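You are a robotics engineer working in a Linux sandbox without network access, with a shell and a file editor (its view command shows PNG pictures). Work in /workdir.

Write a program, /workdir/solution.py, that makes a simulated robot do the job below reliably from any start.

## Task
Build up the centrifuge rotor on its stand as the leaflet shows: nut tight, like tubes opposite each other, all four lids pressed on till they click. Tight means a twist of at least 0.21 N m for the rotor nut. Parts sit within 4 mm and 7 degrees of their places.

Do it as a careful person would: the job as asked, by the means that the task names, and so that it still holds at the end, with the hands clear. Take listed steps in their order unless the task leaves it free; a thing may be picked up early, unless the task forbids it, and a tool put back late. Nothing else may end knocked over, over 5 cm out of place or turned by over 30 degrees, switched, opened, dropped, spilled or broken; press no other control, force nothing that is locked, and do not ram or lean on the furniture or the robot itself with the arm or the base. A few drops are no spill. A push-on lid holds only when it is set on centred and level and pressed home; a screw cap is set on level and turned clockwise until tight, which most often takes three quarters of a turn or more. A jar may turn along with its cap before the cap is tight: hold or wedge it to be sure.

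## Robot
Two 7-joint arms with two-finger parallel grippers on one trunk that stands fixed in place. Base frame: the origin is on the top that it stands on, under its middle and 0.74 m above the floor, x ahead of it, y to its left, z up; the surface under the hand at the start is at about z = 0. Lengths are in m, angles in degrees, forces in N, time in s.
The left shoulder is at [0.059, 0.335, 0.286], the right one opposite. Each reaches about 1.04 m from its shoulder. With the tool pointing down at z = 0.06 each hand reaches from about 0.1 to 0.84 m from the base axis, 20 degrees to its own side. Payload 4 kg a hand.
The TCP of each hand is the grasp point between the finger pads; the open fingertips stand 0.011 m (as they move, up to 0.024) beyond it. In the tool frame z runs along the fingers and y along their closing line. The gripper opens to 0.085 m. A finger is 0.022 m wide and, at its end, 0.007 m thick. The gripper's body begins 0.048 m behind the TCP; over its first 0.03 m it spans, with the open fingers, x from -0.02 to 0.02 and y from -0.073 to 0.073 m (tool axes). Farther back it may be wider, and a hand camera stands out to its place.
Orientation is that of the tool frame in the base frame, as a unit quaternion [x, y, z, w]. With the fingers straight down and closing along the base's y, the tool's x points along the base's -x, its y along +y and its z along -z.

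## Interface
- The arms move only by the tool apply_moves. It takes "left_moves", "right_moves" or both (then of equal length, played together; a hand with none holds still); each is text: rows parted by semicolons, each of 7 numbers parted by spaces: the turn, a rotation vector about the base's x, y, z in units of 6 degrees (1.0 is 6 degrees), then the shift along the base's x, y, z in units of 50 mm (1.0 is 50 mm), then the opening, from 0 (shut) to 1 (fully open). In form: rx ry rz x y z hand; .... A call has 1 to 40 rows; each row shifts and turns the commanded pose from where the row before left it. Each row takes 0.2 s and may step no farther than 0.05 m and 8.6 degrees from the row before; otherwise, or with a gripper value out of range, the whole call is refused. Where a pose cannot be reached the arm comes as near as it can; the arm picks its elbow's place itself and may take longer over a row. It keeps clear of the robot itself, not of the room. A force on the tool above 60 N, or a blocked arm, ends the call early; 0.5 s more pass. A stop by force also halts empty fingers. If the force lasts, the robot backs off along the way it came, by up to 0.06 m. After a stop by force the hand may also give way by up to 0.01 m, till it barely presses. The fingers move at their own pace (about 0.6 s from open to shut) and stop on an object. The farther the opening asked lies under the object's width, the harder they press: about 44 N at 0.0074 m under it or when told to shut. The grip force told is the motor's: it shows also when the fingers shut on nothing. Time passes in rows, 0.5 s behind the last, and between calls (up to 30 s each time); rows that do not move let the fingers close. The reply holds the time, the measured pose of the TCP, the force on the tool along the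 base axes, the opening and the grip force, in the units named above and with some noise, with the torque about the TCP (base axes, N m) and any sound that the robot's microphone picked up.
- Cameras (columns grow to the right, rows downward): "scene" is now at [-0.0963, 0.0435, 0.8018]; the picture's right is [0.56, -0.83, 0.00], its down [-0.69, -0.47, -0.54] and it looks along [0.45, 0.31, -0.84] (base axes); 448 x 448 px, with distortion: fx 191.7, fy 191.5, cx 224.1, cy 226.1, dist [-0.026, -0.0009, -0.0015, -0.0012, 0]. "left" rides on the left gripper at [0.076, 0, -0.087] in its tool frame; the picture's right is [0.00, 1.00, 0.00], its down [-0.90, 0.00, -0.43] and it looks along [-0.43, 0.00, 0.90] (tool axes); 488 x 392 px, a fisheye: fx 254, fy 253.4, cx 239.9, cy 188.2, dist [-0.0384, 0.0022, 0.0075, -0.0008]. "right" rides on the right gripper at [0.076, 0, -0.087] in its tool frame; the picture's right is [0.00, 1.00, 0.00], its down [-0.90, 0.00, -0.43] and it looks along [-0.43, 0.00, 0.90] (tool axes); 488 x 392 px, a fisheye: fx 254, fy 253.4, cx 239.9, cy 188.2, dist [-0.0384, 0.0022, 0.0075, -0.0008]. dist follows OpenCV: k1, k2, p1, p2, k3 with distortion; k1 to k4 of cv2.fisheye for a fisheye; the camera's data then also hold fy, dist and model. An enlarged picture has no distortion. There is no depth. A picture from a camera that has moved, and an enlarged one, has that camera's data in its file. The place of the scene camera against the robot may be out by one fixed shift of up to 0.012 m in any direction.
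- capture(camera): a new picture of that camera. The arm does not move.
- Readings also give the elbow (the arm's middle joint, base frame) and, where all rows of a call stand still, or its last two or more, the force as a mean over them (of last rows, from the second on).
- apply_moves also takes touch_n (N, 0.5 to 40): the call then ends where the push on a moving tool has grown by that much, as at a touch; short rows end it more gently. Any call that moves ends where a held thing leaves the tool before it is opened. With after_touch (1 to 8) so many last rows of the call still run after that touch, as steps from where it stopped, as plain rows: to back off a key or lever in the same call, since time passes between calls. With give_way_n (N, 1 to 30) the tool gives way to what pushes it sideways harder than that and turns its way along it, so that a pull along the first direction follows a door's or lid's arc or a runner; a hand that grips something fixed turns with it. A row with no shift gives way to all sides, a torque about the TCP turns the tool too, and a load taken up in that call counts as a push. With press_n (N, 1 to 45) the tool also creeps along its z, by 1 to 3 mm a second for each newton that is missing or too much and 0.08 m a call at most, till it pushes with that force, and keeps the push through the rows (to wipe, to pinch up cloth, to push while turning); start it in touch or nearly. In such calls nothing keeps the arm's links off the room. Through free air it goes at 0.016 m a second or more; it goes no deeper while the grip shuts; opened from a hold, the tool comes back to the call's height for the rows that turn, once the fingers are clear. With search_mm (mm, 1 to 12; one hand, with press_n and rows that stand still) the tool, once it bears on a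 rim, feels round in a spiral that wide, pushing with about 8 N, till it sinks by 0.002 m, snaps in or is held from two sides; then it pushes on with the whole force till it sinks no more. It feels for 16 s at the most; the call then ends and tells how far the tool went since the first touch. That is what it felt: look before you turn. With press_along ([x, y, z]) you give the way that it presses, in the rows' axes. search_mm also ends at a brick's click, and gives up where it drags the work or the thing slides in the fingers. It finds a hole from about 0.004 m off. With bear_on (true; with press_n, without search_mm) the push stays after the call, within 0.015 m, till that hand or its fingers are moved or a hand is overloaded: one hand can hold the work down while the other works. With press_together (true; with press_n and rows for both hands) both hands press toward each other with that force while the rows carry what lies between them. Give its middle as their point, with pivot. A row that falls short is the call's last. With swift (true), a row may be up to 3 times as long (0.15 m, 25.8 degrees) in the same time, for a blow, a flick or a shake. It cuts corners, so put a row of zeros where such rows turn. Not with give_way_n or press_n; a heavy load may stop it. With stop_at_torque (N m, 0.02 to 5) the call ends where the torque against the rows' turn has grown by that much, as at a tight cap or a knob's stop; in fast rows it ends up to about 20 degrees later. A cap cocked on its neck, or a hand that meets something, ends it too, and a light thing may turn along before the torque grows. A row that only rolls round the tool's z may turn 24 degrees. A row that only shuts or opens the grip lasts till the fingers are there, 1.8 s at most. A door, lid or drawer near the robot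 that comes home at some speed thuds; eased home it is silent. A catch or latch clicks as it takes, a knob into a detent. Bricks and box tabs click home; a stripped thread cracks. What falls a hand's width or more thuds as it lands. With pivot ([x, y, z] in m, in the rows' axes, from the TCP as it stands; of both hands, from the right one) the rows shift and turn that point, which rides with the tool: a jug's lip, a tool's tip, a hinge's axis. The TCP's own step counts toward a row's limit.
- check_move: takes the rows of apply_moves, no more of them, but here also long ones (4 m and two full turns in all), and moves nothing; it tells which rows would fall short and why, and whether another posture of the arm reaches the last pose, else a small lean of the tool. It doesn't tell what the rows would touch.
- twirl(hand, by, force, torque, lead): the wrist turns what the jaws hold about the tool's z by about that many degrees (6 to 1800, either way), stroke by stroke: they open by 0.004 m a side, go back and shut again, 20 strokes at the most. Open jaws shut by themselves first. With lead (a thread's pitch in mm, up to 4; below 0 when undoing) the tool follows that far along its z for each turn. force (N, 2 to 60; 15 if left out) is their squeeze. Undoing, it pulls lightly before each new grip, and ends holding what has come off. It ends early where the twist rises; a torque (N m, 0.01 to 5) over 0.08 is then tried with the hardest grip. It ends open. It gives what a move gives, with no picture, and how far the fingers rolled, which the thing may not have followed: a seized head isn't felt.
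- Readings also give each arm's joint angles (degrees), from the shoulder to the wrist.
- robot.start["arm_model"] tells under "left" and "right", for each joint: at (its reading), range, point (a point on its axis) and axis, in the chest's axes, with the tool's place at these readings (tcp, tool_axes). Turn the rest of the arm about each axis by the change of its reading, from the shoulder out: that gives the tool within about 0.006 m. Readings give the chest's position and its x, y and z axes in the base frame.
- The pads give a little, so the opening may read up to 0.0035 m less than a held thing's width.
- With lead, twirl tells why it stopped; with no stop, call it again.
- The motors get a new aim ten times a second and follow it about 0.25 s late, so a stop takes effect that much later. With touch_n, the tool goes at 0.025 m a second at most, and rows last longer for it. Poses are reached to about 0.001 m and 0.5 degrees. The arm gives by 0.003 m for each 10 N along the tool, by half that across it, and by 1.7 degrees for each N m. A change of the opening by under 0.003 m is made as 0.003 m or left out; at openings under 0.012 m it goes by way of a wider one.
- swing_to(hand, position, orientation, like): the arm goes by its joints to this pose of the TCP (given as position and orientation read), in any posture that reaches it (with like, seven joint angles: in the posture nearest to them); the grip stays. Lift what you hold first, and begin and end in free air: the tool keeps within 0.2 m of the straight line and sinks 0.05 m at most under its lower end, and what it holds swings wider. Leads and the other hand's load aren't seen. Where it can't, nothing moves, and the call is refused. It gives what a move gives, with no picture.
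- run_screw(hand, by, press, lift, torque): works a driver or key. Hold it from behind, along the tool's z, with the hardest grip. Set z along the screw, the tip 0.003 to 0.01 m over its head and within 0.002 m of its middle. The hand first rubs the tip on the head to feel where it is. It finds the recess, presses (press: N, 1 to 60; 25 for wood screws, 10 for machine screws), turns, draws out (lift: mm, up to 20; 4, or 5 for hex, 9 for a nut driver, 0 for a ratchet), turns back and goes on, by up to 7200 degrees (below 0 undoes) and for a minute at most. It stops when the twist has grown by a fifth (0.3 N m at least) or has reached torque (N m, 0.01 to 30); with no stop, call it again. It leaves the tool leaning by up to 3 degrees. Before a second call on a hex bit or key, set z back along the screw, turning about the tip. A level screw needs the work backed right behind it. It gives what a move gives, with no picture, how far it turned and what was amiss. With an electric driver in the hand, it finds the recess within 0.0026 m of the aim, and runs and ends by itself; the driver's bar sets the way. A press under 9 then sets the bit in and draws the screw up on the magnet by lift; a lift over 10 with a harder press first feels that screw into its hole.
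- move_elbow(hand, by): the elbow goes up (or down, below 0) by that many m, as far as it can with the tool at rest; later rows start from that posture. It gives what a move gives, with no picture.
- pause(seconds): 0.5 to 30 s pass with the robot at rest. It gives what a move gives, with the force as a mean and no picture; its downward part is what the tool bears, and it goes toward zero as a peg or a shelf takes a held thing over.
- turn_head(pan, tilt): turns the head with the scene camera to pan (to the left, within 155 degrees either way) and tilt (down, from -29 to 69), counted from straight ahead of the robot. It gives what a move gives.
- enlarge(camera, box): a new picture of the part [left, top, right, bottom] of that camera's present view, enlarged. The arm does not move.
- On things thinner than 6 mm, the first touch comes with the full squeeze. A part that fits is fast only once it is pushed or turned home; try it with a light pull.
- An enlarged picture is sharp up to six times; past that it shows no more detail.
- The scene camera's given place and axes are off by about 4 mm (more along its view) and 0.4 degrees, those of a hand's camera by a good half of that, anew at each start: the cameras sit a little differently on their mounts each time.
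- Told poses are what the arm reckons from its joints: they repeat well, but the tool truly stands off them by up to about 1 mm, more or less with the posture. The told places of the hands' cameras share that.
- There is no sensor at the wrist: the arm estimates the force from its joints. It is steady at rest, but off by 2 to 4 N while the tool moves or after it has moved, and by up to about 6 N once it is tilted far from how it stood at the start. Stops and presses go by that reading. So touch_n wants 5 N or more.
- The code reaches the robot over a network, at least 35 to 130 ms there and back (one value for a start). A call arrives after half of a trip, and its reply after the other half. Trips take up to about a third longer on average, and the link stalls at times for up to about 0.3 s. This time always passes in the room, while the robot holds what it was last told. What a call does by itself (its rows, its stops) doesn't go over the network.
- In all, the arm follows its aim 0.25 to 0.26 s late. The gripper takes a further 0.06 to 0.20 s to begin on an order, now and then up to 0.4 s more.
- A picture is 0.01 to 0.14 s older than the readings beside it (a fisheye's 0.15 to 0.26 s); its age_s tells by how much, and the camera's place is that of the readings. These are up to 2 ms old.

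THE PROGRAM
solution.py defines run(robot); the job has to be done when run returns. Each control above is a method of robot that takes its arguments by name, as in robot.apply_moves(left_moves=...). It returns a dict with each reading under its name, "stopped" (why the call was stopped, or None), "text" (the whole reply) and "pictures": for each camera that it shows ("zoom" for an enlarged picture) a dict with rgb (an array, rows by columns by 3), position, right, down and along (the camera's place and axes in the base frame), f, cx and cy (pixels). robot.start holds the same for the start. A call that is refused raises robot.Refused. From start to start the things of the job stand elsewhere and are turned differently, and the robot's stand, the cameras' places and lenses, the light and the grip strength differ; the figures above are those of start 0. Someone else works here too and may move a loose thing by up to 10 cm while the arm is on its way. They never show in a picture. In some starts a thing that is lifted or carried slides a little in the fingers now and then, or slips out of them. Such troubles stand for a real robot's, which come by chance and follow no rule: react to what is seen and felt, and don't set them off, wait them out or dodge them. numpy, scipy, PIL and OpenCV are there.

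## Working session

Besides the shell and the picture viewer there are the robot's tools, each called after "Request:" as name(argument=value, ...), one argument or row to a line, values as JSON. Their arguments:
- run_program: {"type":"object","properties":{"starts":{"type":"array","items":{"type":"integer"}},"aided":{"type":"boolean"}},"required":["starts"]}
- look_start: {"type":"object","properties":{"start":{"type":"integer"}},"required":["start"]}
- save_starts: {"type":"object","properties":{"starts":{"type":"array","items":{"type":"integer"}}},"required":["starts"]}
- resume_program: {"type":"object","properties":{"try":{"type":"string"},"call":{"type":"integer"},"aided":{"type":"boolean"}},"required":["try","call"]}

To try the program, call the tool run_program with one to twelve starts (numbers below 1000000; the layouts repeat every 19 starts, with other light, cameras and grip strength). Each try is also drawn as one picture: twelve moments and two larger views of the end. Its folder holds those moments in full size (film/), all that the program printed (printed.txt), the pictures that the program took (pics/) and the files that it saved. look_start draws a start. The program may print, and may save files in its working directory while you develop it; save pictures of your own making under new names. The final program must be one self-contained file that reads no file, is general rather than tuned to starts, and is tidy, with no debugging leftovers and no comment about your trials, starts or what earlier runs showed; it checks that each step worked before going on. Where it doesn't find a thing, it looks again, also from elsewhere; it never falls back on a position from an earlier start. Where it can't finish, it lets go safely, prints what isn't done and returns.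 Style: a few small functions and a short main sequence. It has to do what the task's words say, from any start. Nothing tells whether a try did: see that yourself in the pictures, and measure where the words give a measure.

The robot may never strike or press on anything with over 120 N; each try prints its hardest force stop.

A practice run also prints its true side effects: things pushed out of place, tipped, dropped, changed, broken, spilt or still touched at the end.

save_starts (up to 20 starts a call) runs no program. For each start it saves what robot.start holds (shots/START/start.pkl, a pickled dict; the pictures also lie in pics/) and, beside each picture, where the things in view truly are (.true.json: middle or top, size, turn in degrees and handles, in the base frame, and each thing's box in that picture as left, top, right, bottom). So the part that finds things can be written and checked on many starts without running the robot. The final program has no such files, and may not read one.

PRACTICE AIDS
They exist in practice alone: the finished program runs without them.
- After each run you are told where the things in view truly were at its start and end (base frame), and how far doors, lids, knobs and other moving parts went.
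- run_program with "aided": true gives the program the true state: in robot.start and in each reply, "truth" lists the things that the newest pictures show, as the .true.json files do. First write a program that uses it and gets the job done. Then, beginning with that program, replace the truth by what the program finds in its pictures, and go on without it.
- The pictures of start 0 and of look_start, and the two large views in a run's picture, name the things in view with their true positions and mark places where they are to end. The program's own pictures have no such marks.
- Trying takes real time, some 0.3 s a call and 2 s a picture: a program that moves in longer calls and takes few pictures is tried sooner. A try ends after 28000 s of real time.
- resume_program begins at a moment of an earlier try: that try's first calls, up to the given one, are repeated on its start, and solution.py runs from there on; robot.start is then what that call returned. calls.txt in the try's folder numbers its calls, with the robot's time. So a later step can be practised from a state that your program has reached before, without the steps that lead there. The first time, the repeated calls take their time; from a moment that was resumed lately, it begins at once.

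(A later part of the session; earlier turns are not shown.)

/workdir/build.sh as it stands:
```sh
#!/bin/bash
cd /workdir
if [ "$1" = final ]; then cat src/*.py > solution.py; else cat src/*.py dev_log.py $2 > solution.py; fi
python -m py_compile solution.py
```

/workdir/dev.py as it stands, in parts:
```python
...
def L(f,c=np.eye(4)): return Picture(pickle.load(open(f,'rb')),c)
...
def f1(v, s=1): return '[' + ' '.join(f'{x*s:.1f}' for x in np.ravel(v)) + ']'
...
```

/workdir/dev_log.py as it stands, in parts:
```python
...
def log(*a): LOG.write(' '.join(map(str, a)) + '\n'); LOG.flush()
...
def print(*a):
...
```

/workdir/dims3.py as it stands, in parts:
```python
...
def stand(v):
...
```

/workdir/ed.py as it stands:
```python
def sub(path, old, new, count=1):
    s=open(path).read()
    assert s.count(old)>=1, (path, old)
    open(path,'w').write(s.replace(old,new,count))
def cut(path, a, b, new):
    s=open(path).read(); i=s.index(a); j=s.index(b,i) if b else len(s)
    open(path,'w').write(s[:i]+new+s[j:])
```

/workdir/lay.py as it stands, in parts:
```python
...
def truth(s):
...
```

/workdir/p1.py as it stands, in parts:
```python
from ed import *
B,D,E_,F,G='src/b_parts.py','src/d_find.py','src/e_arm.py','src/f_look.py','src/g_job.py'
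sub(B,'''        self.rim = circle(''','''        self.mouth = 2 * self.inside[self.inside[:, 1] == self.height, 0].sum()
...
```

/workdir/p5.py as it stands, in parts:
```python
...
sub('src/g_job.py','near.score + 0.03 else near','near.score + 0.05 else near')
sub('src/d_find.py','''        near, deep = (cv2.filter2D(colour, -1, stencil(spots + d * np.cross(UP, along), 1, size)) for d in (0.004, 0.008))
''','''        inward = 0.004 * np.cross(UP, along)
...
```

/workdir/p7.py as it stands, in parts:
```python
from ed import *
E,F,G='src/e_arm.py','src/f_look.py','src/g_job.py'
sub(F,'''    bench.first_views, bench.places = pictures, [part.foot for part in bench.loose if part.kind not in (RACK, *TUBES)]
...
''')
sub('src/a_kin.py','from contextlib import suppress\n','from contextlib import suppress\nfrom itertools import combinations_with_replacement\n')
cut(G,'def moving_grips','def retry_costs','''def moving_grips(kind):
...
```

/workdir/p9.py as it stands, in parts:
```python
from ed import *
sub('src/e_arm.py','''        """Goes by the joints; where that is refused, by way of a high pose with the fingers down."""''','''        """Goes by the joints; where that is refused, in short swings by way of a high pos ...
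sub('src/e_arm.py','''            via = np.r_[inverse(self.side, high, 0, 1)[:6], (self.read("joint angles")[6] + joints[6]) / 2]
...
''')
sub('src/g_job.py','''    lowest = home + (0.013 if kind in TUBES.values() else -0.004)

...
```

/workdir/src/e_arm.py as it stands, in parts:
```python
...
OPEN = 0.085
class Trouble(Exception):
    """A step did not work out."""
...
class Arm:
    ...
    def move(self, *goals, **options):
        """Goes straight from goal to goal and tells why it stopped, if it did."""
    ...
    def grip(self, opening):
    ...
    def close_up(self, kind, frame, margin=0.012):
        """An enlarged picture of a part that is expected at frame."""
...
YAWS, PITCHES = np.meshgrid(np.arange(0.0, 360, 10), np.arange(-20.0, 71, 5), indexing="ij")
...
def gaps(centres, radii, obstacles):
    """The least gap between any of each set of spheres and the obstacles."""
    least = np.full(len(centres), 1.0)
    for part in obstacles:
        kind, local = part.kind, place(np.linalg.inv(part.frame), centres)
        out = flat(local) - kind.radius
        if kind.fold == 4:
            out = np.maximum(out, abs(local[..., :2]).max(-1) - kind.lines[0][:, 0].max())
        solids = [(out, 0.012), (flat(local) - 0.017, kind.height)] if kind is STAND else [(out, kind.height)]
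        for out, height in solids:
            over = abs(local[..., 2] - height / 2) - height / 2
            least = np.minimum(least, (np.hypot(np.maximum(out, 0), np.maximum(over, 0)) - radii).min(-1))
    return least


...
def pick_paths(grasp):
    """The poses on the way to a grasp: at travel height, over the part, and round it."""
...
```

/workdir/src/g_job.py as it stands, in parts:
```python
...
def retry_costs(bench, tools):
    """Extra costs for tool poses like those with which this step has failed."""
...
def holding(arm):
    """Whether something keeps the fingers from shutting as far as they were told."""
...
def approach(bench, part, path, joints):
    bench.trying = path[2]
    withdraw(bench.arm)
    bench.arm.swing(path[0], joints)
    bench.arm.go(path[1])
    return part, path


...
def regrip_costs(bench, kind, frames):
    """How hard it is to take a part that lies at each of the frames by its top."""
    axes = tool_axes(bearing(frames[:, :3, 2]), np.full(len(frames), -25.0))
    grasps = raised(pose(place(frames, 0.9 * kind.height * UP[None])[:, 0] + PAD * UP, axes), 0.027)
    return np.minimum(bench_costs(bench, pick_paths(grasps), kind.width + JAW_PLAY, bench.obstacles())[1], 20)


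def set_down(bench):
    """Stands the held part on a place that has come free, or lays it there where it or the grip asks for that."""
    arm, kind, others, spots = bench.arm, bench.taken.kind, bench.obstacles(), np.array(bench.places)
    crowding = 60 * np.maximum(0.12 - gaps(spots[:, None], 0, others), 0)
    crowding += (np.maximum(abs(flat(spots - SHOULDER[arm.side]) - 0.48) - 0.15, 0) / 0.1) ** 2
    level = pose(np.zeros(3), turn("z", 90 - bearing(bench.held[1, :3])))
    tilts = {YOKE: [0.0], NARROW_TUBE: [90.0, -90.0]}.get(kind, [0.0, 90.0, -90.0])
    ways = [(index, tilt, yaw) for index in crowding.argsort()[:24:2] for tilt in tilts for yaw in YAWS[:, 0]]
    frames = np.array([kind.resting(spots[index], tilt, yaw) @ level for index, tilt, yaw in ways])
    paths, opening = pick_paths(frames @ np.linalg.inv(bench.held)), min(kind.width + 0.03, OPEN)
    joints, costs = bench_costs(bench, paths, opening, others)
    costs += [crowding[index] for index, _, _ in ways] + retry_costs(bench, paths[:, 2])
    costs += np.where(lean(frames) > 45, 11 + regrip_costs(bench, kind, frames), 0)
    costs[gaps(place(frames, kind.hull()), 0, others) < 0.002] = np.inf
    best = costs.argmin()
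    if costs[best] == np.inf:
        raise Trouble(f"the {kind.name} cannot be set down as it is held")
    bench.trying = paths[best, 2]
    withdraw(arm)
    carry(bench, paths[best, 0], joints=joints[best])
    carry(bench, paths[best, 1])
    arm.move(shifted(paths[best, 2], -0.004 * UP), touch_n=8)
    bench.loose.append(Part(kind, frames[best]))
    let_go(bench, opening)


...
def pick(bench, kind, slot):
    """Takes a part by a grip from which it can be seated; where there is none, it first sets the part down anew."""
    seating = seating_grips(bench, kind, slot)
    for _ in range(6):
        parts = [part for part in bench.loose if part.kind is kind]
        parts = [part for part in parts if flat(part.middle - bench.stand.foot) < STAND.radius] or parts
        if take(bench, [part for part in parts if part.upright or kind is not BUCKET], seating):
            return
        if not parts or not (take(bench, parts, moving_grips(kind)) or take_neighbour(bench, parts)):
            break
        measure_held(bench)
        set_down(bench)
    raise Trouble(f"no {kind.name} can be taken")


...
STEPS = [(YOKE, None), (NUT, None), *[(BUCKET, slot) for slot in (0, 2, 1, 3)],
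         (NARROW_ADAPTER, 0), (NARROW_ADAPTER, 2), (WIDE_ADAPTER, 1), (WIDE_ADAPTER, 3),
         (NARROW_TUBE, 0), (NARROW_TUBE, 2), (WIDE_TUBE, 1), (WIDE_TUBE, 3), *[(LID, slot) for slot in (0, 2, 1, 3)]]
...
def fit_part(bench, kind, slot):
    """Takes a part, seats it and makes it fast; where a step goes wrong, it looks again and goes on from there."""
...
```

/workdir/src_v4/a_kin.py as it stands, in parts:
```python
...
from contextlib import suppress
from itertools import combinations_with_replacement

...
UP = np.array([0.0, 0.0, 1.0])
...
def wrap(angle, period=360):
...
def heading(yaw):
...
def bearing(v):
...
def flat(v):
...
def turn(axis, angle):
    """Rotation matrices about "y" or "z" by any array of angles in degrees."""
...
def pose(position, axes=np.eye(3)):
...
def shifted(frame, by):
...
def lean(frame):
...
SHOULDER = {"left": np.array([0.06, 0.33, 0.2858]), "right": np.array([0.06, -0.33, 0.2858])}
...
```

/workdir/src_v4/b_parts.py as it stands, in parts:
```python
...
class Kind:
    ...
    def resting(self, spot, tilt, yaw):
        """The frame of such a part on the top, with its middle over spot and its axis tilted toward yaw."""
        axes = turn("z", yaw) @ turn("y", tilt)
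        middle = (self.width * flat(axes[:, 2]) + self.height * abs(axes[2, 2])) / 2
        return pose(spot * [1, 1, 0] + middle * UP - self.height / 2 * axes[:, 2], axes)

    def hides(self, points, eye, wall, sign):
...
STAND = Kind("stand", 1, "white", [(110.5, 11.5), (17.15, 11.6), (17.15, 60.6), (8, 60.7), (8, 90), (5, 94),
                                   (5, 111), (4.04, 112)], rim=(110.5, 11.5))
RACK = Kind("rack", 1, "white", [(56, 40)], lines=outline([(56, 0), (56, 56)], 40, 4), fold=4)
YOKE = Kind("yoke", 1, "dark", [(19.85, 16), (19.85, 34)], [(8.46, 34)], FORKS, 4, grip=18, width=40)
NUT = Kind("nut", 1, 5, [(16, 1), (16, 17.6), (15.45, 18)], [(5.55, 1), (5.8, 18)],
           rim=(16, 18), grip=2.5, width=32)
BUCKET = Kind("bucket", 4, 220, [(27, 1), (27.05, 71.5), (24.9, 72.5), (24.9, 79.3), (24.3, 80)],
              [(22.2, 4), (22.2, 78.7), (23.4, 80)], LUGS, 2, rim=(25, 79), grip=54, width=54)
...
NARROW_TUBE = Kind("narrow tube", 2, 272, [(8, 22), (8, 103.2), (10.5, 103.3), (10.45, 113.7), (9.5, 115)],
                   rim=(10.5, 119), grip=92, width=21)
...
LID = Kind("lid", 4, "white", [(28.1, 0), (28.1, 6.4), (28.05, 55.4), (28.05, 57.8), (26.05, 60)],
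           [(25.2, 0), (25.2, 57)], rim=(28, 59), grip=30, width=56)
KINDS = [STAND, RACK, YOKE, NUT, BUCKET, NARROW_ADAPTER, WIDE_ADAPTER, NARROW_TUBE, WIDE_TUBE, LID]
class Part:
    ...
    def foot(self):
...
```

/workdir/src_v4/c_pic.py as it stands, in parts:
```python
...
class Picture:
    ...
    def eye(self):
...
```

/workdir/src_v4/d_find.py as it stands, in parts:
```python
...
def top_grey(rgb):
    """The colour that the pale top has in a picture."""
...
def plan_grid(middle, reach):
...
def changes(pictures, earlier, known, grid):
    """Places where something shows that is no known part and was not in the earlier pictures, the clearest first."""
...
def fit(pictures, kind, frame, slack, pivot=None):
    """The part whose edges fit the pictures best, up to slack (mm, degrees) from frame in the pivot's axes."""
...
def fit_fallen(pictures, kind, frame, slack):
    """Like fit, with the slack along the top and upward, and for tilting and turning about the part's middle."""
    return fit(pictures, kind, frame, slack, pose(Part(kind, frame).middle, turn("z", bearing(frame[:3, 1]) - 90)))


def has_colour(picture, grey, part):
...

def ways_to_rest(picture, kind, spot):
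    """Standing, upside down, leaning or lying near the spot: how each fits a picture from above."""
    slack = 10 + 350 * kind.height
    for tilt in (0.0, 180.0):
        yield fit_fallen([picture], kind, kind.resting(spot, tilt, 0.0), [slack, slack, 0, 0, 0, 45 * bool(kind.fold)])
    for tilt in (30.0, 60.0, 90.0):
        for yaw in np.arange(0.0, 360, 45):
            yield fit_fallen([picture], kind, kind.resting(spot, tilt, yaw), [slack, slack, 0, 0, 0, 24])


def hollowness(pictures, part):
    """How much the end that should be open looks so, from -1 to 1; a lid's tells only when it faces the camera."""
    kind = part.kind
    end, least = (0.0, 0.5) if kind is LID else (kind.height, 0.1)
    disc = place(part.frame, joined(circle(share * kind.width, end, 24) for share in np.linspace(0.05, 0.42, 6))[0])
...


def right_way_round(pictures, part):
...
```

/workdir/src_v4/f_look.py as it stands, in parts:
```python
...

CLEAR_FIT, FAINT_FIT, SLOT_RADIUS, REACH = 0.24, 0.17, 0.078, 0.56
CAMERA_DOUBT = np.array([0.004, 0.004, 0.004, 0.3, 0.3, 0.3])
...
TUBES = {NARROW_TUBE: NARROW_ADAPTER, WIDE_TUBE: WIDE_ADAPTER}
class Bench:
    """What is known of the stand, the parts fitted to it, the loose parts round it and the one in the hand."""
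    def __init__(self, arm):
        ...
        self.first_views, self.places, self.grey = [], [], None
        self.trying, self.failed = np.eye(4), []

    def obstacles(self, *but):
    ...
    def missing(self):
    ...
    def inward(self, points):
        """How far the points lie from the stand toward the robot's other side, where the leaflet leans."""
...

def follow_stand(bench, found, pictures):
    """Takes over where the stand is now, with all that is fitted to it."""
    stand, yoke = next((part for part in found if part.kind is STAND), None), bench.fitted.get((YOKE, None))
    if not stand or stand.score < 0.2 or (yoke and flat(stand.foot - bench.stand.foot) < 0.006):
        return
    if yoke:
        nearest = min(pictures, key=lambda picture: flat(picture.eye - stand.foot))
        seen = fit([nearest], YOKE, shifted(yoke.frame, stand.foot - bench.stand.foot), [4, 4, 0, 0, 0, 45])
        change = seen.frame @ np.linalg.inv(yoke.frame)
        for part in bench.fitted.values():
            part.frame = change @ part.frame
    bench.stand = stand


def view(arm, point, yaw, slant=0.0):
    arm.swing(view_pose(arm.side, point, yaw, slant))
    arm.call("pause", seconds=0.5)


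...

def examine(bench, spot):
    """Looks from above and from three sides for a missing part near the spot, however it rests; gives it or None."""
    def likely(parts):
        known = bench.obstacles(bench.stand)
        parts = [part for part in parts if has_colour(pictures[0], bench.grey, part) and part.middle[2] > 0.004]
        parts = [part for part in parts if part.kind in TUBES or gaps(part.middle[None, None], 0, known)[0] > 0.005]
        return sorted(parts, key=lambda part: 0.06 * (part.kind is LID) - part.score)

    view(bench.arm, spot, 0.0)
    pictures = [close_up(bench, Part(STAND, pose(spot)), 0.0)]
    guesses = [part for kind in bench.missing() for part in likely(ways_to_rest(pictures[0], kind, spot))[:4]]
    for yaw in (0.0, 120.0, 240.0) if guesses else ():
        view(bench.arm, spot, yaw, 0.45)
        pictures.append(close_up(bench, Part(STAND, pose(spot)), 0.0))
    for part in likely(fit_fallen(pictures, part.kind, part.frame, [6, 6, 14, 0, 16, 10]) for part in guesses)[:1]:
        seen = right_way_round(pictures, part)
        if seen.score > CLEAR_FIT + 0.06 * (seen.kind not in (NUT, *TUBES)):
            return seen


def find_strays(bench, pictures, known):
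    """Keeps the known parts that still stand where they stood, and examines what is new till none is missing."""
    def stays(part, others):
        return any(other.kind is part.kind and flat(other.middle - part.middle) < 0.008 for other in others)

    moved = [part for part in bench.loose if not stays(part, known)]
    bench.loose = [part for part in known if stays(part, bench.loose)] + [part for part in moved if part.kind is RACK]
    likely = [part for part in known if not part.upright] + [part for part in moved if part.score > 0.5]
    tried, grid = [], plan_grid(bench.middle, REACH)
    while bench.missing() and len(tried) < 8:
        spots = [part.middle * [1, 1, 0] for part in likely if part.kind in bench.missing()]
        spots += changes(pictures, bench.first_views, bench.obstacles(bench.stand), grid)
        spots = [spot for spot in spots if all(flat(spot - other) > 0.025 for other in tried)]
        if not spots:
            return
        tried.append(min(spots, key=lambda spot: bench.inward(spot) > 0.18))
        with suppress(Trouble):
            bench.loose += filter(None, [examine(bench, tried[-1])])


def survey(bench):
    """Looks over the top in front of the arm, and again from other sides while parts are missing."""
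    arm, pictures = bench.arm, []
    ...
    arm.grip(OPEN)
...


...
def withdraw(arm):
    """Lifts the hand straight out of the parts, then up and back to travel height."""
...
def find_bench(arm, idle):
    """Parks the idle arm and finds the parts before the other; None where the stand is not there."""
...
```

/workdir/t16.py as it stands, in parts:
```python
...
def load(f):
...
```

```bash
cd /workdir && cat > p10.py <<'E'
from ed import *
cut('src/g_job.py','def set_down(bench):','    paths, opening = pick_paths(frames @','''def free_places(bench):
    """Places between those where the parts first stood, well apart and the roomiest first, with their costs."""
    spots, chosen = np.array(bench.places), []
    costs = 60 * np.maximum(0.12 - gaps(spots[:, None], 0, bench.obstacles()), 0)
    costs += (np.maximum(abs(flat(spots - SHOULDER[bench.arm.side]) - 0.48) - 0.15, 0) / 0.1) ** 2
    for index in costs.argsort():
        if all(flat(spots[index] - other) > 0.04 for other, _ in chosen):
            chosen.append((spots[index], costs[index]))
    return chosen[:16]


def set_down(bench):
    """Stands the held part on a free place, or lays it there where it or the grip asks for that."""
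    arm, kind, others = bench.arm, bench.taken.kind, bench.obstacles()
    level = pose(np.zeros(3), turn("z", 90 - bearing(bench.held[1, :3])))
    tilts = {YOKE: [0.0], NARROW_TUBE: [90.0, -90.0]}.get(kind, [0.0, 90.0, -90.0, 180.0])
    frames, crowding = map(np.array, zip(*[(kind.resting(spot, tilt, yaw) @ level, cost)
                                           for spot, cost in free_places(bench) for tilt in tilts for yaw in YAWS[:, 0]]))
''')
sub('src/g_job.py','''    costs += [crowding[index] for index, _, _ in ways] + retry_costs(bench, paths[:, 2])
    costs += np.where(lean(frames) > 45, 11 + regrip_costs(bench, kind, frames), 0)
''','''    costs += crowding + retry_costs(bench, paths[:, 2])
    costs += np.select([lean(frames) > 135, lean(frames) > 45], [60, 11 + regrip_costs(bench, kind, frames)])
''')
sub('src/g_job.py','bench.obstacles())[1], 20)','bench.obstacles())[1], 30)')
E
python p10.py; (python t32.py 0 > o1.txt & python t32.py 1 > o2.txt; wait); cat o1.txt o2.txt | cut -c1-220
```

```text
014_start39 held [0, 't180@[478.7 467.7]y180', 135, 't90@[782.5 224.0]y50', 98, 't90@[478.7 467.7]y110', 70] ok
014_start39 lying [70] ok
014_start39 inv [135, 't90@[782.5 224.0]y50', 98, 't90@[478.7 467.7]y110', 70] ok
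014_start46 held [5, 't180@[422.5 340.2]y-70', 0, 't0@[470.0 447.7]y0', 0, 't0@[381.2 415.2]y0', 7, 't0@[501.2 499.0]y0', 135, 't90@[411.2 347.7]y-70', 70] ok
014_start46 lying [90, 't90@[378.7 352.7]y-50', 70] ok
014_start46 inv [135, 't90@[857.5 371.5]y50', 120, 't90@[422.5 340.2]y-60', 70] ok
025_start57 held [5, 't180@[666.2 494.0]y-160', 15, 't0@[340.0 564.0]y0', 0, 't0@[630.0 565.2]y0', 7, 't0@[527.5 566.5]y0', 135, 't90@[666.2 506.5]y-60', 68, 't0@[706.2 519.0]y0', 10] ok
025_start57 lying [70] ok
025_start57 inv [135, 't90@[340.0 564.0]y-60', 70] ok
025_start59 held [5, 't180@[497.5 165.2]y160', 135, 't90@[865.0 312.7]y30', 120, 't90@[455.0 209.0]y-60', 70] ok
025_start59 lying [82, 't90@[497.5 165.2]y-160', 70] ok
025_start59 inv [135, 't90@[865.0 312.7]y30', 120, 't90@[455.0 209.0]y-60', 70] ok
025_start61 held [30, 't180@[830.0 259.0]y160', 135, 't90@[830.0 259.0]y50', 98, 't90@[280.0 539.0]y160', 70] ok
025_start61 lying [60] ok
025_start61 inv [135, 't90@[830.0 259.0]y50', 98, 't90@[280.0 539.0]y160', 70] ok
025_start63 held [15, 't180@[227.5 -61.5]y120', 135, 't90@[227.5 -61.5]y130', 70] ok
025_start63 lying [112, 't90@[227.5 -61.5]y-40', 70] ok
025_start63 inv [135, 't90@[227.5 -61.5]y130', 70] ok
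014_start44 held [15, 't180@[230.0 -66.5]y0', 135, 't90@[230.0 -66.5]y130', 70] ok
014_start44 lying [90, 't90@[230.0 -66.5]y110', 70] ok
014_start44 inv [135, 't90@[230.0 -66.5]y130', 70] ok
014_start50 held [5, 't180@[682.5 559.0]y-160', 0, 't0@[616.2 506.5]y0', 135, 't90@[835.0 274.0]y-60', 128, 't90@[835.0 274.0]y30', 112, 't90@[835.0 274.0]y-0', 112, 't90@[835.0 274.0]y-0', 112, 't90@[835.0 274.0]y-0'] n
014_start50 lying [97, 't90@[473.7 461.5]y160', 70] ok
014_start50 inv [0, 't0@[616.2 506.5]y0', 135, 't90@[835.0 274.0]y-60', 128, 't90@[835.0 274.0]y30', 113, 't90@[835.0 274.0]y-0', 112, 't90@[835.0 274.0]y-0', 112, 't90@[835.0 274.0]y-0'] no nut can be taken
025_start58 held [0, 't180@[478.7 466.5]y180', 135, 't90@[782.5 221.5]y50', 98, 't90@[478.7 466.5]y110', 70] ok
025_start58 lying [45] ok
025_start58 inv [135, 't90@[782.5 221.5]y50', 98, 't90@[478.7 466.5]y110', 70] ok
025_start60 held [5, 't180@[425.0 446.5]y-10', 8, 't0@[345.0 375.2]y0', 7, 't0@[518.7 425.2]y0', 0, 't0@[406.2 395.2]y0', 7, 't0@[473.7 396.5]y0', 7, 't0@[301.2 224.0]y0', 0, 't0@[567.5 551.5]y0'] no nut can be taken
025_start60 lying [68, 't90@[845.0 269.0]y150', 70] ok
025_start60 inv [0, 't0@[567.5 551.5]y0', 0, 't0@[560.0 451.5]y0', 135, 't90@[457.5 530.2]y-80', 70] ok
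025_start62 held [0, 't180@[417.5 352.7]y-160', 7, 't0@[650.0 507.7]y0', 0, 't0@[386.2 441.5]y0', 7, 't0@[455.0 395.2]y0', 0, 't0@[342.5 485.2]y0', 135, 't90@[880.0 274.0]y40', 128, 't90@[417.5 352.7]y-50'] no nut can be
025_start62 lying [90, 't90@[417.5 352.7]y-50', 70] ok
025_start62 inv [0, 't0@[650.0 507.7]y0', 135, 't90@[880.0 274.0]y40', 128, 't90@[436.2 381.5]y60', 70] ok
025_start64 held [20, 't180@[512.5 340.2]y130', 0, 't0@[575.0 456.5]y0', 8, 't0@[437.5 315.2]y0', 0, 't0@[557.5 372.7]y0', 135, 't90@[875.0 181.5]y40', 135, 't90@[875.0 181.5]y30', 128, 't90@[875.0 181.5]y-30'] no nut ca
025_start64 lying [98, 't90@[575.0 456.5]y100', 70] ok
025_start64 inv [135, 't90@[875.0 181.5]y-60', 135, 't90@[875.0 181.5]y30', 128, 't90@[875.0 181.5]y-30', 120, 't90@[875.0 181.5]y-10', 120, 't90@[875.0 181.5]y-10', 120, 't90@[875.0 181.5]y-10'] no nut can be taken
```

```bash
cd /workdir && grep -n "def free_places" -A40 src/g_job.py | head -60
```

```text
191:def free_places(bench):
192-    """Places between those where the parts first stood, well apart and the roomiest first, with their costs."""
193-    spots, chosen = np.array(bench.places), []
194-    costs = 60 * np.maximum(0.12 - gaps(spots[:, None], 0, bench.obstacles()), 0)
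195-    costs += (np.maximum(abs(flat(spots - SHOULDER[bench.arm.side]) - 0.48) - 0.15, 0) / 0.1) ** 2
196-    for index in costs.argsort():
197-        if all(flat(spots[index] - other) > 0.04 for other, _ in chosen):
198-            chosen.append((spots[index], costs[index]))
199-    return chosen[:16]
200-
201-
202-def set_down(bench):
203-    """Stands the held part on a free place, or lays it there where it or the grip asks for that."""
204-    arm, kind, others = bench.arm, bench.taken.kind, bench.obstacles()
205-    level = pose(np.zeros(3), turn("z", 90 - bearing(bench.held[1, :3])))
206-    tilts = {YOKE: [0.0], NARROW_TUBE: [90.0, -90.0]}.get(kind, [0.0, 90.0, -90.0, 180.0])
207-    frames, crowding = map(np.array, zip(*[(kind.resting(spot, tilt, yaw) @ level, cost)
208-                                           for spot, cost in free_places(bench) for tilt in tilts for yaw in YAWS[:, 0]]))
209-    paths, opening = pick_paths(frames @ np.linalg.inv(bench.held)), min(kind.width + 0.03, OPEN)
210-    joints, costs = bench_costs(bench, paths, opening, others)
211-    costs += crowding + retry_costs(bench, paths[:, 2])
212-    costs += np.select([lean(frames) > 135, lean(frames) > 45], [60, 11 + regrip_costs(bench, kind, frames)])
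213-    costs[gaps(place(frames, kind.hull()), 0, others) < 0.002] = np.inf
214-    best = costs.argmin()
215-    if costs[best] == np.inf:
216-        raise Trouble(f"the {kind.name} cannot be set down as it is held")
217-    bench.trying = paths[best, 2]
218-    withdraw(arm)
219-    carry(bench, paths[best, 0], joints=joints[best])
220-    carry(bench, paths[best, 1])
221-    arm.move(shifted(paths[best, 2], -0.004 * UP), touch_n=8)
222-    bench.loose.append(Part(kind, frames[best]))
223-    let_go(bench, opening)
224-
225-
226-def take_neighbour(bench, parts):
227-    """Takes the nearest loose thing that may keep the hand from one of the parts."""
228-    def distance(other):
229-        return min(gaps(place(part.frame, part.kind.hull())[None], 0, [other])[0] for part in parts)
230-
231-    others = [other for other in bench.loose if other.kind not in (RACK, NARROW_TUBE, parts[0].kind)]
```

```bash
cd /workdir && cat > p11.py <<'E'
from ed import *
# resting poses: on any support, the yoke on its fork tips
sub('src/b_parts.py','''        """The frame of such a part on the top, with its middle over spot and its axis tilted toward yaw."""
        axes = turn("z", yaw) @ turn("y", tilt)
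        middle = (self.width * flat(axes[:, 2]) + self.height * abs(axes[2, 2])) / 2
        return pose(spot * [1, 1, 0] + middle * UP - self.height / 2 * axes[:, 2], axes)
''','''        """The frame of such a part that rests with its middle over spot and its axis tilted toward yaw."""
        axes = turn("z", yaw) @ turn("y", tilt)
        span = 2 * self.lines[0][:, 0].max() if self.fold == 4 else self.width
        middle = (span * flat(axes[:, 2]) + self.height * abs(axes[2, 2])) / 2
        return pose(spot + middle * UP - self.height / 2 * axes[:, 2], axes)
''')
cut('src/d_find.py','def ways_to_rest(','def hollowness(','''def ways_to_rest(picture, kind, spot):
    """Standing, upside down, leaning or lying near the spot: how each fits a picture from above."""
    slack = 10 + 350 * max(kind.height, kind.radius)
    for tilt in (0.0, 180.0):
        yield fit_fallen([picture], kind, kind.resting(spot, tilt, 0.0), [slack, slack, 0, 0, 0, 45 * bool(kind.fold)])
    tilts, spins = ((12.0, 26.0, 40.0), (0.0, 45.0)) if kind is YOKE else ((30.0, 60.0, 90.0), (0.0,))
    for tilt, yaw, spin in product(tilts, np.arange(0.0, 360, 45), spins):
        frame = kind.resting(spot, tilt, yaw) @ pose(np.zeros(3), turn("z", spin))
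        yield fit_fallen([picture], kind, frame, [slack, slack, 0, 0, 0, 24])


''')
sub('src/d_find.py','turn("z", bearing(frame[:3, 1]) - 90)))','turn("z", bearing(frame[:3, 2] + 1e-6 * frame[:3, 0]))))')
sub('src/a_kin.py','import combinations_with_replacement','import combinations_with_replacement, product')
sub('src/e_arm.py','''        solids = [(out, 0.012), (flat(local) - 0.017, kind.height)] if kind is STAND else [(out, kind.height)]
        for out, height in solids:
''','''        solids = [(out, kind.height)]
        if kind in (STAND, YOKE):
            solids = [(out, kind.rim[0][0, 2]), (flat(local) - kind.outside[1, 0], kind.height)]
        for out, height in solids:
''')
cut('src/f_look.py','def examine(','def survey(','''def examine(bench, spot):
    """Looks from above and from three sides for a missing part near the spot, however it rests; gives it or None."""
    def likely(parts):
        known = bench.obstacles(bench.stand, bench.fitted.get((YOKE, None)))
        parts = [part for part in parts if has_colour(pictures[0], bench.grey, part) and part.middle[2] > 0.004]
        parts = [part for part in parts if part.kind in TUBES or gaps(part.middle[None, None], 0, known)[0] > 0.005]
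        return sorted(parts, key=lambda part: 0.06 * (part.kind is LID) - part.score)

    def refit(part):
        return fit_fallen(pictures, part.kind, part.frame, [6, 6, 14, 8 * (part.kind is YOKE), 16, 10])

    view(bench.arm, spot, 0.0)
    pictures, guesses = [close_up(bench, Part(STAND, pose(spot)), 0.0)], []
    on_rotor = bench.fitted and flat(spot - bench.stand.foot) < STAND.radius + 0.03
    for kind, floor in product(bench.missing(), (0.0, ROTOR_TOP) if on_rotor else (0.0,)):
        guesses += likely(ways_to_rest(pictures[0], kind, spot + floor * UP))[:4]
    for yaw in (0.0, 120.0, 240.0) if guesses else ():
        view(bench.arm, spot, yaw, 0.45)
        pictures.append(close_up(bench, Part(STAND, pose(spot)), 0.0))
    for part in likely(map(refit, guesses))[:1]:
        seen = right_way_round(pictures, part)
        if seen.score > CLEAR_FIT + 0.06 * (seen.kind not in (NUT, *TUBES)):
            return seen


def find_strays(bench, pictures, known):
    """Keeps the known parts that still stand where they stood, and examines what is new till none is missing."""
    def stays(part, others):
        return any(other.kind is part.kind and flat(other.middle - part.middle) < 0.008 for other in others)

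    moved = [part for part in bench.loose if not stays(part, known)]
    bench.loose = [part for part in known if stays(part, bench.loose)] + [part for part in moved if part.kind is RACK]
    likely = [part for part in known if not part.upright] + [part for part in moved if part.score > 0.3]
    grid, searched = plan_grid(bench.middle, REACH), bench.searched
    for _ in range(min(7, 18 - len(searched))):
        spots = [part.middle * [1, 1, 0] for part in likely if part.kind in bench.missing()]
        spots += changes(pictures, bench.first_views, bench.obstacles(bench.stand), grid)
        spots = [spot for spot in spots if all(flat(spot - other) > 0.025 for other in searched)]
        if not spots or not bench.missing():
            return
        spot = min(spots, key=lambda spot: bench.inward(spot) > 0.18)
        with suppress(Trouble):
            bench.loose += filter(None, [examine(bench, spot)])
        searched += [] if bench.loose and flat(bench.loose[-1].middle - spot) < 0.025 and False else [spot]


''')
E
python p11.py; python - <<'E'
from ed import *
sub('/workdir/src/f_look.py','''        spot = min(spots, key=lambda spot: bench.inward(spot) > 0.18)
        with suppress(Trouble):
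            bench.loose += filter(None, [examine(bench, spot)])
        searched += [] if bench.loose and flat(bench.loose[-1].middle - spot) < 0.025 and False else [spot]
''','''        searched.append(min(spots, key=lambda spot: bench.inward(spot) > 0.18))
        with suppress(Trouble):
            bench.loose += filter(None, [examine(bench, searched[-1])])
''')
E
grep -n "examine\|_ex\b" t2[2-9].py t1*.py | head; python - <<'E'
from dev import *
print(STAND.rim[0][0,2],STAND.outside[1,0],YOKE.rim[0][0,2],YOKE.outside[1,0])
E
```

```text
0.0115 0.01715 0.0159 0.019850000000000003
```

```bash
cd /workdir && cat > p12.py <<'E'
from ed import *
cut('src/f_look.py','    grid, searched = plan_grid(','def survey(','''    tried, grid = [], plan_grid(bench.middle, REACH)
    while bench.missing() and len(tried) < 7 and len(bench.searched) < 16:
        spots = [part.middle * [1, 1, 0] for part in likely if part.kind in bench.missing()]
        spots += changes(pictures, bench.first_views, bench.obstacles(bench.stand), grid)
        spots = [spot for spot in spots if all(flat(spot - other) > 0.025 for other in tried + bench.searched)]
        if not spots:
            return
        tried.append(min(spots, key=lambda spot: bench.inward(spot) > 0.18))
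        with suppress(Trouble):
            seen = examine(bench, tried[-1])
            bench.loose.append(seen) if seen else bench.searched.append(tried[-1])


''')
sub('src/f_look.py','''        self.trying, self.failed = np.eye(4), []
''','''        self.trying, self.failed, self.searched = np.eye(4), [], []
''')
sub('src/f_look.py','CLEAR_FIT, FAINT_FIT, SLOT_RADIUS, REACH = 0.24, 0.17, 0.078, 0.56','CLEAR_FIT, FAINT_FIT, SLOT_RADIUS, ROTOR_TOP, REACH = 0.24, 0.17, 0.078, 0.085, 0.56')
sub('src/g_job.py','''    bench.trying = path[2]
    withdraw(bench.arm)
''','''    bench.trying, bench.searched = path[2], []
    withdraw(bench.arm)
''')
sub('src/g_job.py','    for _ in range(6):\n        parts = [part','    for _ in range(9):\n        parts = [part')
cut('src/f_look.py','def follow_stand(','def view(','''def follow_stand(bench, found, pictures):
    """Takes over where the stand is now and how the rotor is turned, with all that is fitted to it."""
    stand = next((part for part in found if part.kind is STAND and part.score > 0.2), bench.stand)
    yoke = bench.fitted.get((YOKE, None))
    if yoke:
        nearest = sorted(pictures, key=lambda picture: flat(picture.eye - stand.foot))[:2]
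        seen = fit(nearest, YOKE, shifted(yoke.frame, stand.foot - bench.stand.foot), [4, 4, 0, 0, 0, 45])
        if seen.score < fit(nearest, YOKE, yoke.frame, [2, 2, 0, 0, 0, 2]).score + 0.04:
            return
        change = seen.frame @ np.linalg.inv(yoke.frame)
        for part in bench.fitted.values():
            part.frame = change @ part.frame
    bench.stand = stand


''')
E
python p12.py; cat > t33.py <<'E'
# rotor following on recorded surveys: score at the true yaw against that of a wrong belief
from dev import *
import re
for run in ['031_start71','031_start72','031_start73','032_start72','032_start71']:
    fs=sorted(glob.glob(f'runs/{run}/w*.pkl')); ns=[int(f[-8:-4]) for f in fs]
    ys=[(int(m[1]),) for l in open(f'runs/{run}/log.txt') if (m:=re.match(r'\s+(\d+) fit yoke score .* 61.0\]',l))]
    if not ys: continue
    y=pickle.load(open(f'runs/{run}/f{ys[-1][0]:04d}.pkl','rb'))['result']; first=ys[0][0]; i=0
    while i+7<len(ns):
        if ns[i+7]-ns[i]<=26 and ns[i]>ys[2][0]:
            ps=[L(f) for f in fs[i:i+8]]; ps=[Picture(p.data,p.data['corr']) for p in ps]; near=sorted(ps,key=lambda p:flat(p.eye-y[:3,3]))[:2]; o=[]
            for spin in (0.,25.):
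                b=y@pose(np.zeros(3),turn('z',spin)); s=fit(near,YOKE,shifted(b,np.r_[.002,-.002,0]),[4,4,0,0,0,45]); k=fit(near,YOKE,b,[2,2,0,0,0,2])
                o+=[f'{s.score:.2f}/{k.score:.2f} err {wrap(bearing(s.frame[:3,0])-bearing(y[:3,0]),90):.0f}']
            print(run,ns[i],o); i+=8
        else: i+=1
E
python t33.py | head -50
```

```text
031_start71 257 ['0.38/0.38 err 0', '0.38/0.16 err 0']
031_start71 346 ['0.38/0.38 err 0', '0.38/0.16 err 0']
031_start71 504 ['0.37/0.37 err 0', '0.37/0.16 err 0']
031_start71 579 ['0.37/0.37 err 0', '0.37/0.16 err 0']
031_start71 645 ['0.38/0.37 err 0', '0.38/0.17 err 0']
031_start71 685 ['0.37/0.37 err 0', '0.37/0.16 err 0']
031_start71 725 ['0.37/0.37 err 0', '0.37/0.16 err 0']
031_start71 765 ['0.36/0.36 err 0', '0.36/0.16 err 0']
031_start71 805 ['0.37/0.37 err 0', '0.37/0.16 err 0']
031_start71 845 ['0.37/0.37 err 0', '0.37/0.16 err 0']
031_start71 885 ['0.38/0.38 err 0', '0.38/0.16 err 0']
031_start71 925 ['0.37/0.37 err 0', '0.37/0.17 err 0']
031_start71 965 ['0.38/0.38 err 0', '0.38/0.17 err 0']
031_start71 1069 ['0.36/0.36 err 0', '0.36/0.16 err 0']
031_start71 1221 ['0.33/0.33 err 0', '0.33/0.16 err 0']
031_start72 575 ['0.40/0.40 err -0', '0.40/0.19 err -0']
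031_start72 632 ['0.39/0.39 err -0', '0.39/0.19 err -0']
031_start72 681 ['0.39/0.39 err -0', '0.39/0.19 err -0']
031_start72 745 ['0.40/0.40 err -0', '0.40/0.19 err -0']
031_start72 785 ['0.40/0.39 err -0', '0.40/0.19 err -0']
031_start72 825 ['0.40/0.40 err -0', '0.39/0.19 err -0']
031_start72 889 ['0.40/0.40 err -0', '0.40/0.19 err -0']
031_start72 929 ['0.40/0.40 err -0', '0.40/0.19 err -0']
031_start72 993 ['0.40/0.39 err -0', '0.40/0.19 err -0']
031_start72 1071 ['0.40/0.40 err -0', '0.40/0.19 err -0']
031_start72 1145 ['0.40/0.40 err -0', '0.39/0.19 err -0']
031_start72 1233 ['0.40/0.40 err -0', '0.40/0.20 err -0']
031_start72 1458 ['0.36/0.36 err -0', '0.36/0.19 err 0']
031_start72 1578 ['0.31/0.30 err 0', '0.31/0.17 err 0']
031_start72 1698 ['0.39/0.39 err -0', '0.39/0.20 err 0']
031_start73 384 ['0.39/0.38 err 0', '0.39/0.17 err 0']
031_start73 479 ['0.40/0.39 err 0', '0.39/0.17 err 0']
031_start73 631 ['0.40/0.39 err 0', '0.39/0.18 err 0']
031_start73 679 ['0.42/0.42 err -0', '0.42/0.18 err -0']
031_start73 780 ['0.39/0.39 err 0', '0.39/0.18 err 0']
031_start73 827 ['0.39/0.38 err 0', '0.38/0.18 err 0']
031_start73 912 ['0.39/0.39 err 0', '0.39/0.18 err 0']
031_start73 988 ['0.39/0.39 err 0', '0.40/0.18 err 0']
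031_start73 1025 ['0.39/0.38 err 0', '0.39/0.17 err 0']
031_start73 1062 ['0.40/0.40 err 0', '0.40/0.19 err -0']
031_start73 1099 ['0.39/0.39 err 0', '0.39/0.18 err 0']
031_start73 1136 ['0.39/0.38 err 0', '0.39/0.17 err 0']
031_start73 1173 ['0.38/0.38 err 0', '0.38/0.17 err 0']
031_start73 1258 ['0.39/0.39 err 0', '0.39/0.18 err 0']
031_start73 1405 ['0.39/0.38 err 0', '0.38/0.17 err 0']
032_start72 297 ['0.37/0.37 err -0', '0.37/0.16 err -0']
032_start72 496 ['0.35/0.35 err 0', '0.36/0.16 err -0']
032_start72 597 ['0.35/0.35 err -0', '0.36/0.16 err -0']
032_start72 674 ['0.36/0.36 err 0', '0.36/0.16 err 0']
```

```bash
cd /workdir && cat > t34.py <<'E'
# offline examine on recorded pictures
from dev import *
import dev
K={k.name:k for k in KINDS}
def offline(run,n):
    spot,ds,wide,missing,obs=pickle.load(open(f'runs/{run}/e{n:04d}.pkl','rb'))
    b=Bench.__new__(Bench); parts=[Part(K[k],f) for k,f in obs]; b.stand=parts[0]; b.arm=None
    on=[p for p in parts[1:] if p.foot[2]>.008 and flat(p.foot-b.stand.foot)<.1]
    b.fitted={(p.kind,None if p.kind in (YOKE,NUT) else i):p for i,p in enumerate(on)}; b.loose=[p for p in parts[1:] if p not in on]
    b.missing=lambda:[K[m] for m in missing]; b.grey=top_grey(wide['rgb']); it=iter(ds)
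    def cu(bench,part,margin):
        d=next(it); p=Picture(d,d['corr']); p.screens=[o for o in b.obstacles(b.stand) if flat(o.foot-spot)<.09]; return p
    dev.close_up=cu; dev.view=lambda *a:None; t=time.time()
    try: r=examine(b,spot)
    except StopIteration: r=None
    print(run,n,f1(spot,1e3),missing,'->',r and (r.kind.name,f1(r.middle,1e3),'tilt',round(lean(r.frame)),round(bearing(r.frame[:3,2])),round(float(r.score),2)),round(time.time()-t),flush=True)
    return r,ds
if __name__=='__main__':
    for a in sys.argv[1:]:
        run,n=a.split(':'); offline(run,int(n))
E
(python t34.py 032_start75:92 032_start75:116 > o1.txt & python t34.py 032_start75:104 032_start75:128 > o2.txt; wait); cat o1.txt o2.txt
```

```text
032_start75 92 [690.0 236.5 0.0] ['yoke'] -> ('yoke', '[665.9 240.4 72.4]', 'tilt', 39, -43, 0.45) 31
032_start75 116 [635.0 261.5 0.0] ['yoke'] -> ('yoke', '[665.9 240.4 72.6]', 'tilt', 39, -43, 0.46) 34
032_start75 104 [637.5 201.5 0.0] ['yoke'] -> ('yoke', '[666.0 240.4 72.6]', 'tilt', 39, -43, 0.46) 32
032_start75 128 [720.0 289.0 0.0] ['yoke'] -> ('yoke', '[665.8 240.4 72.3]', 'tilt', 39, -43, 0.43) 34
```

```bash
cd /workdir && cat > x_force2.py <<'E'

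_lift, _seat, _survey = lift_out, measure_seat, survey; DROP = [None, None]; SURVEYS = [0]
def drop(bench, h):
    arm, kind, o = bench.arm, bench.taken.kind, bench.arm.opening
    log('DROP', kind.name, round(h, 3), f1((arm.tool @ bench.held)[:3, 3], 1e3)); print('DROP', kind.name, round(h, 2))
    arm.opening = min(kind.width + .02, OPEN); arm.move(shifted(arm.tool, .03 * UP + .02 * heading(h * 1e5))); arm.grip(o)
    raise Trouble('forced drop')
def lift_out(bench):
    if DROP[0] is None: return _lift(bench)
    h, DROP[0] = DROP[0], None
    if h < .16: bench.arm.move(shifted(bench.arm.tool, (h + .05 * (bench.taken.kind is NARROW_TUBE)) * UP))
    else: _lift(bench)
    drop(bench, h)
def measure_seat(bench, kind, slot):
    seat = _seat(bench, kind, slot)
    if DROP[1] is None: return seat
    u, DROP[1] = DROP[1], None; arm = bench.arm
    arm.move(shifted(arm.tool, u * (seat - arm.tool @ bench.held)[:3, 3] * [1, 1, 0]))
    drop(bench, u)
def survey(bench):
    SURVEYS[0] += 1
    if SURVEYS[0] > 4: raise Trouble('enough surveys')
    return _survey(bench)

def run(robot):
    arms = [Arm(robot, side) for side in ("left", "right")][::1 if robot.start["head pan, tilt"][0] > 0 else -1]
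    bench = find_bench(*arms)
    rng = np.random.default_rng(int(abs(bench.stand.foot[0]) * 1e7))
    drops = set(rng.choice(18, 5, replace=False).tolist())
    rng2 = np.random.default_rng(int(abs(bench.stand.foot[1]) * 1e7))
    over = {int(rng2.integers(a, a + 4)) for a in (2, 6, 10, 14)}
    for i, (kind, slot) in enumerate(STEPS):
        need = None if kind is YOKE else (YOKE, None) if slot is None or kind is BUCKET else (TUBES.get(kind, BUCKET), slot)
        if need and need not in bench.fitted: continue
        DROP[0] = rng.uniform(.07, .19) if i in drops and i < 2 else None
        DROP[1] = rng2.uniform(.1, .85) if i in over else None; SURVEYS[0] = 0
        if not fit_part(bench, kind, slot):
            print('FAILED', kind.name); DROP[:] = None, None
            with suppress(Trouble):
                if bench.taken and holding(bench.arm): set_down(bench)
            bench.taken = None; bench.arm.grip(OPEN)
            break
    print('fitted', len(bench.fitted))
E
./build.sh dev x_force2.py; awk 'length>120' src/*.py
```

```text
    return fit(pictures, kind, frame, slack, pose(Part(kind, frame).middle, turn("z", bearing(frame[:3, 2] + 1e-6 * frame[:3, 0]))))
                                           for spot, cost in free_places(bench) for tilt in tilts for yaw in YAWS[:, 0]]))
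```

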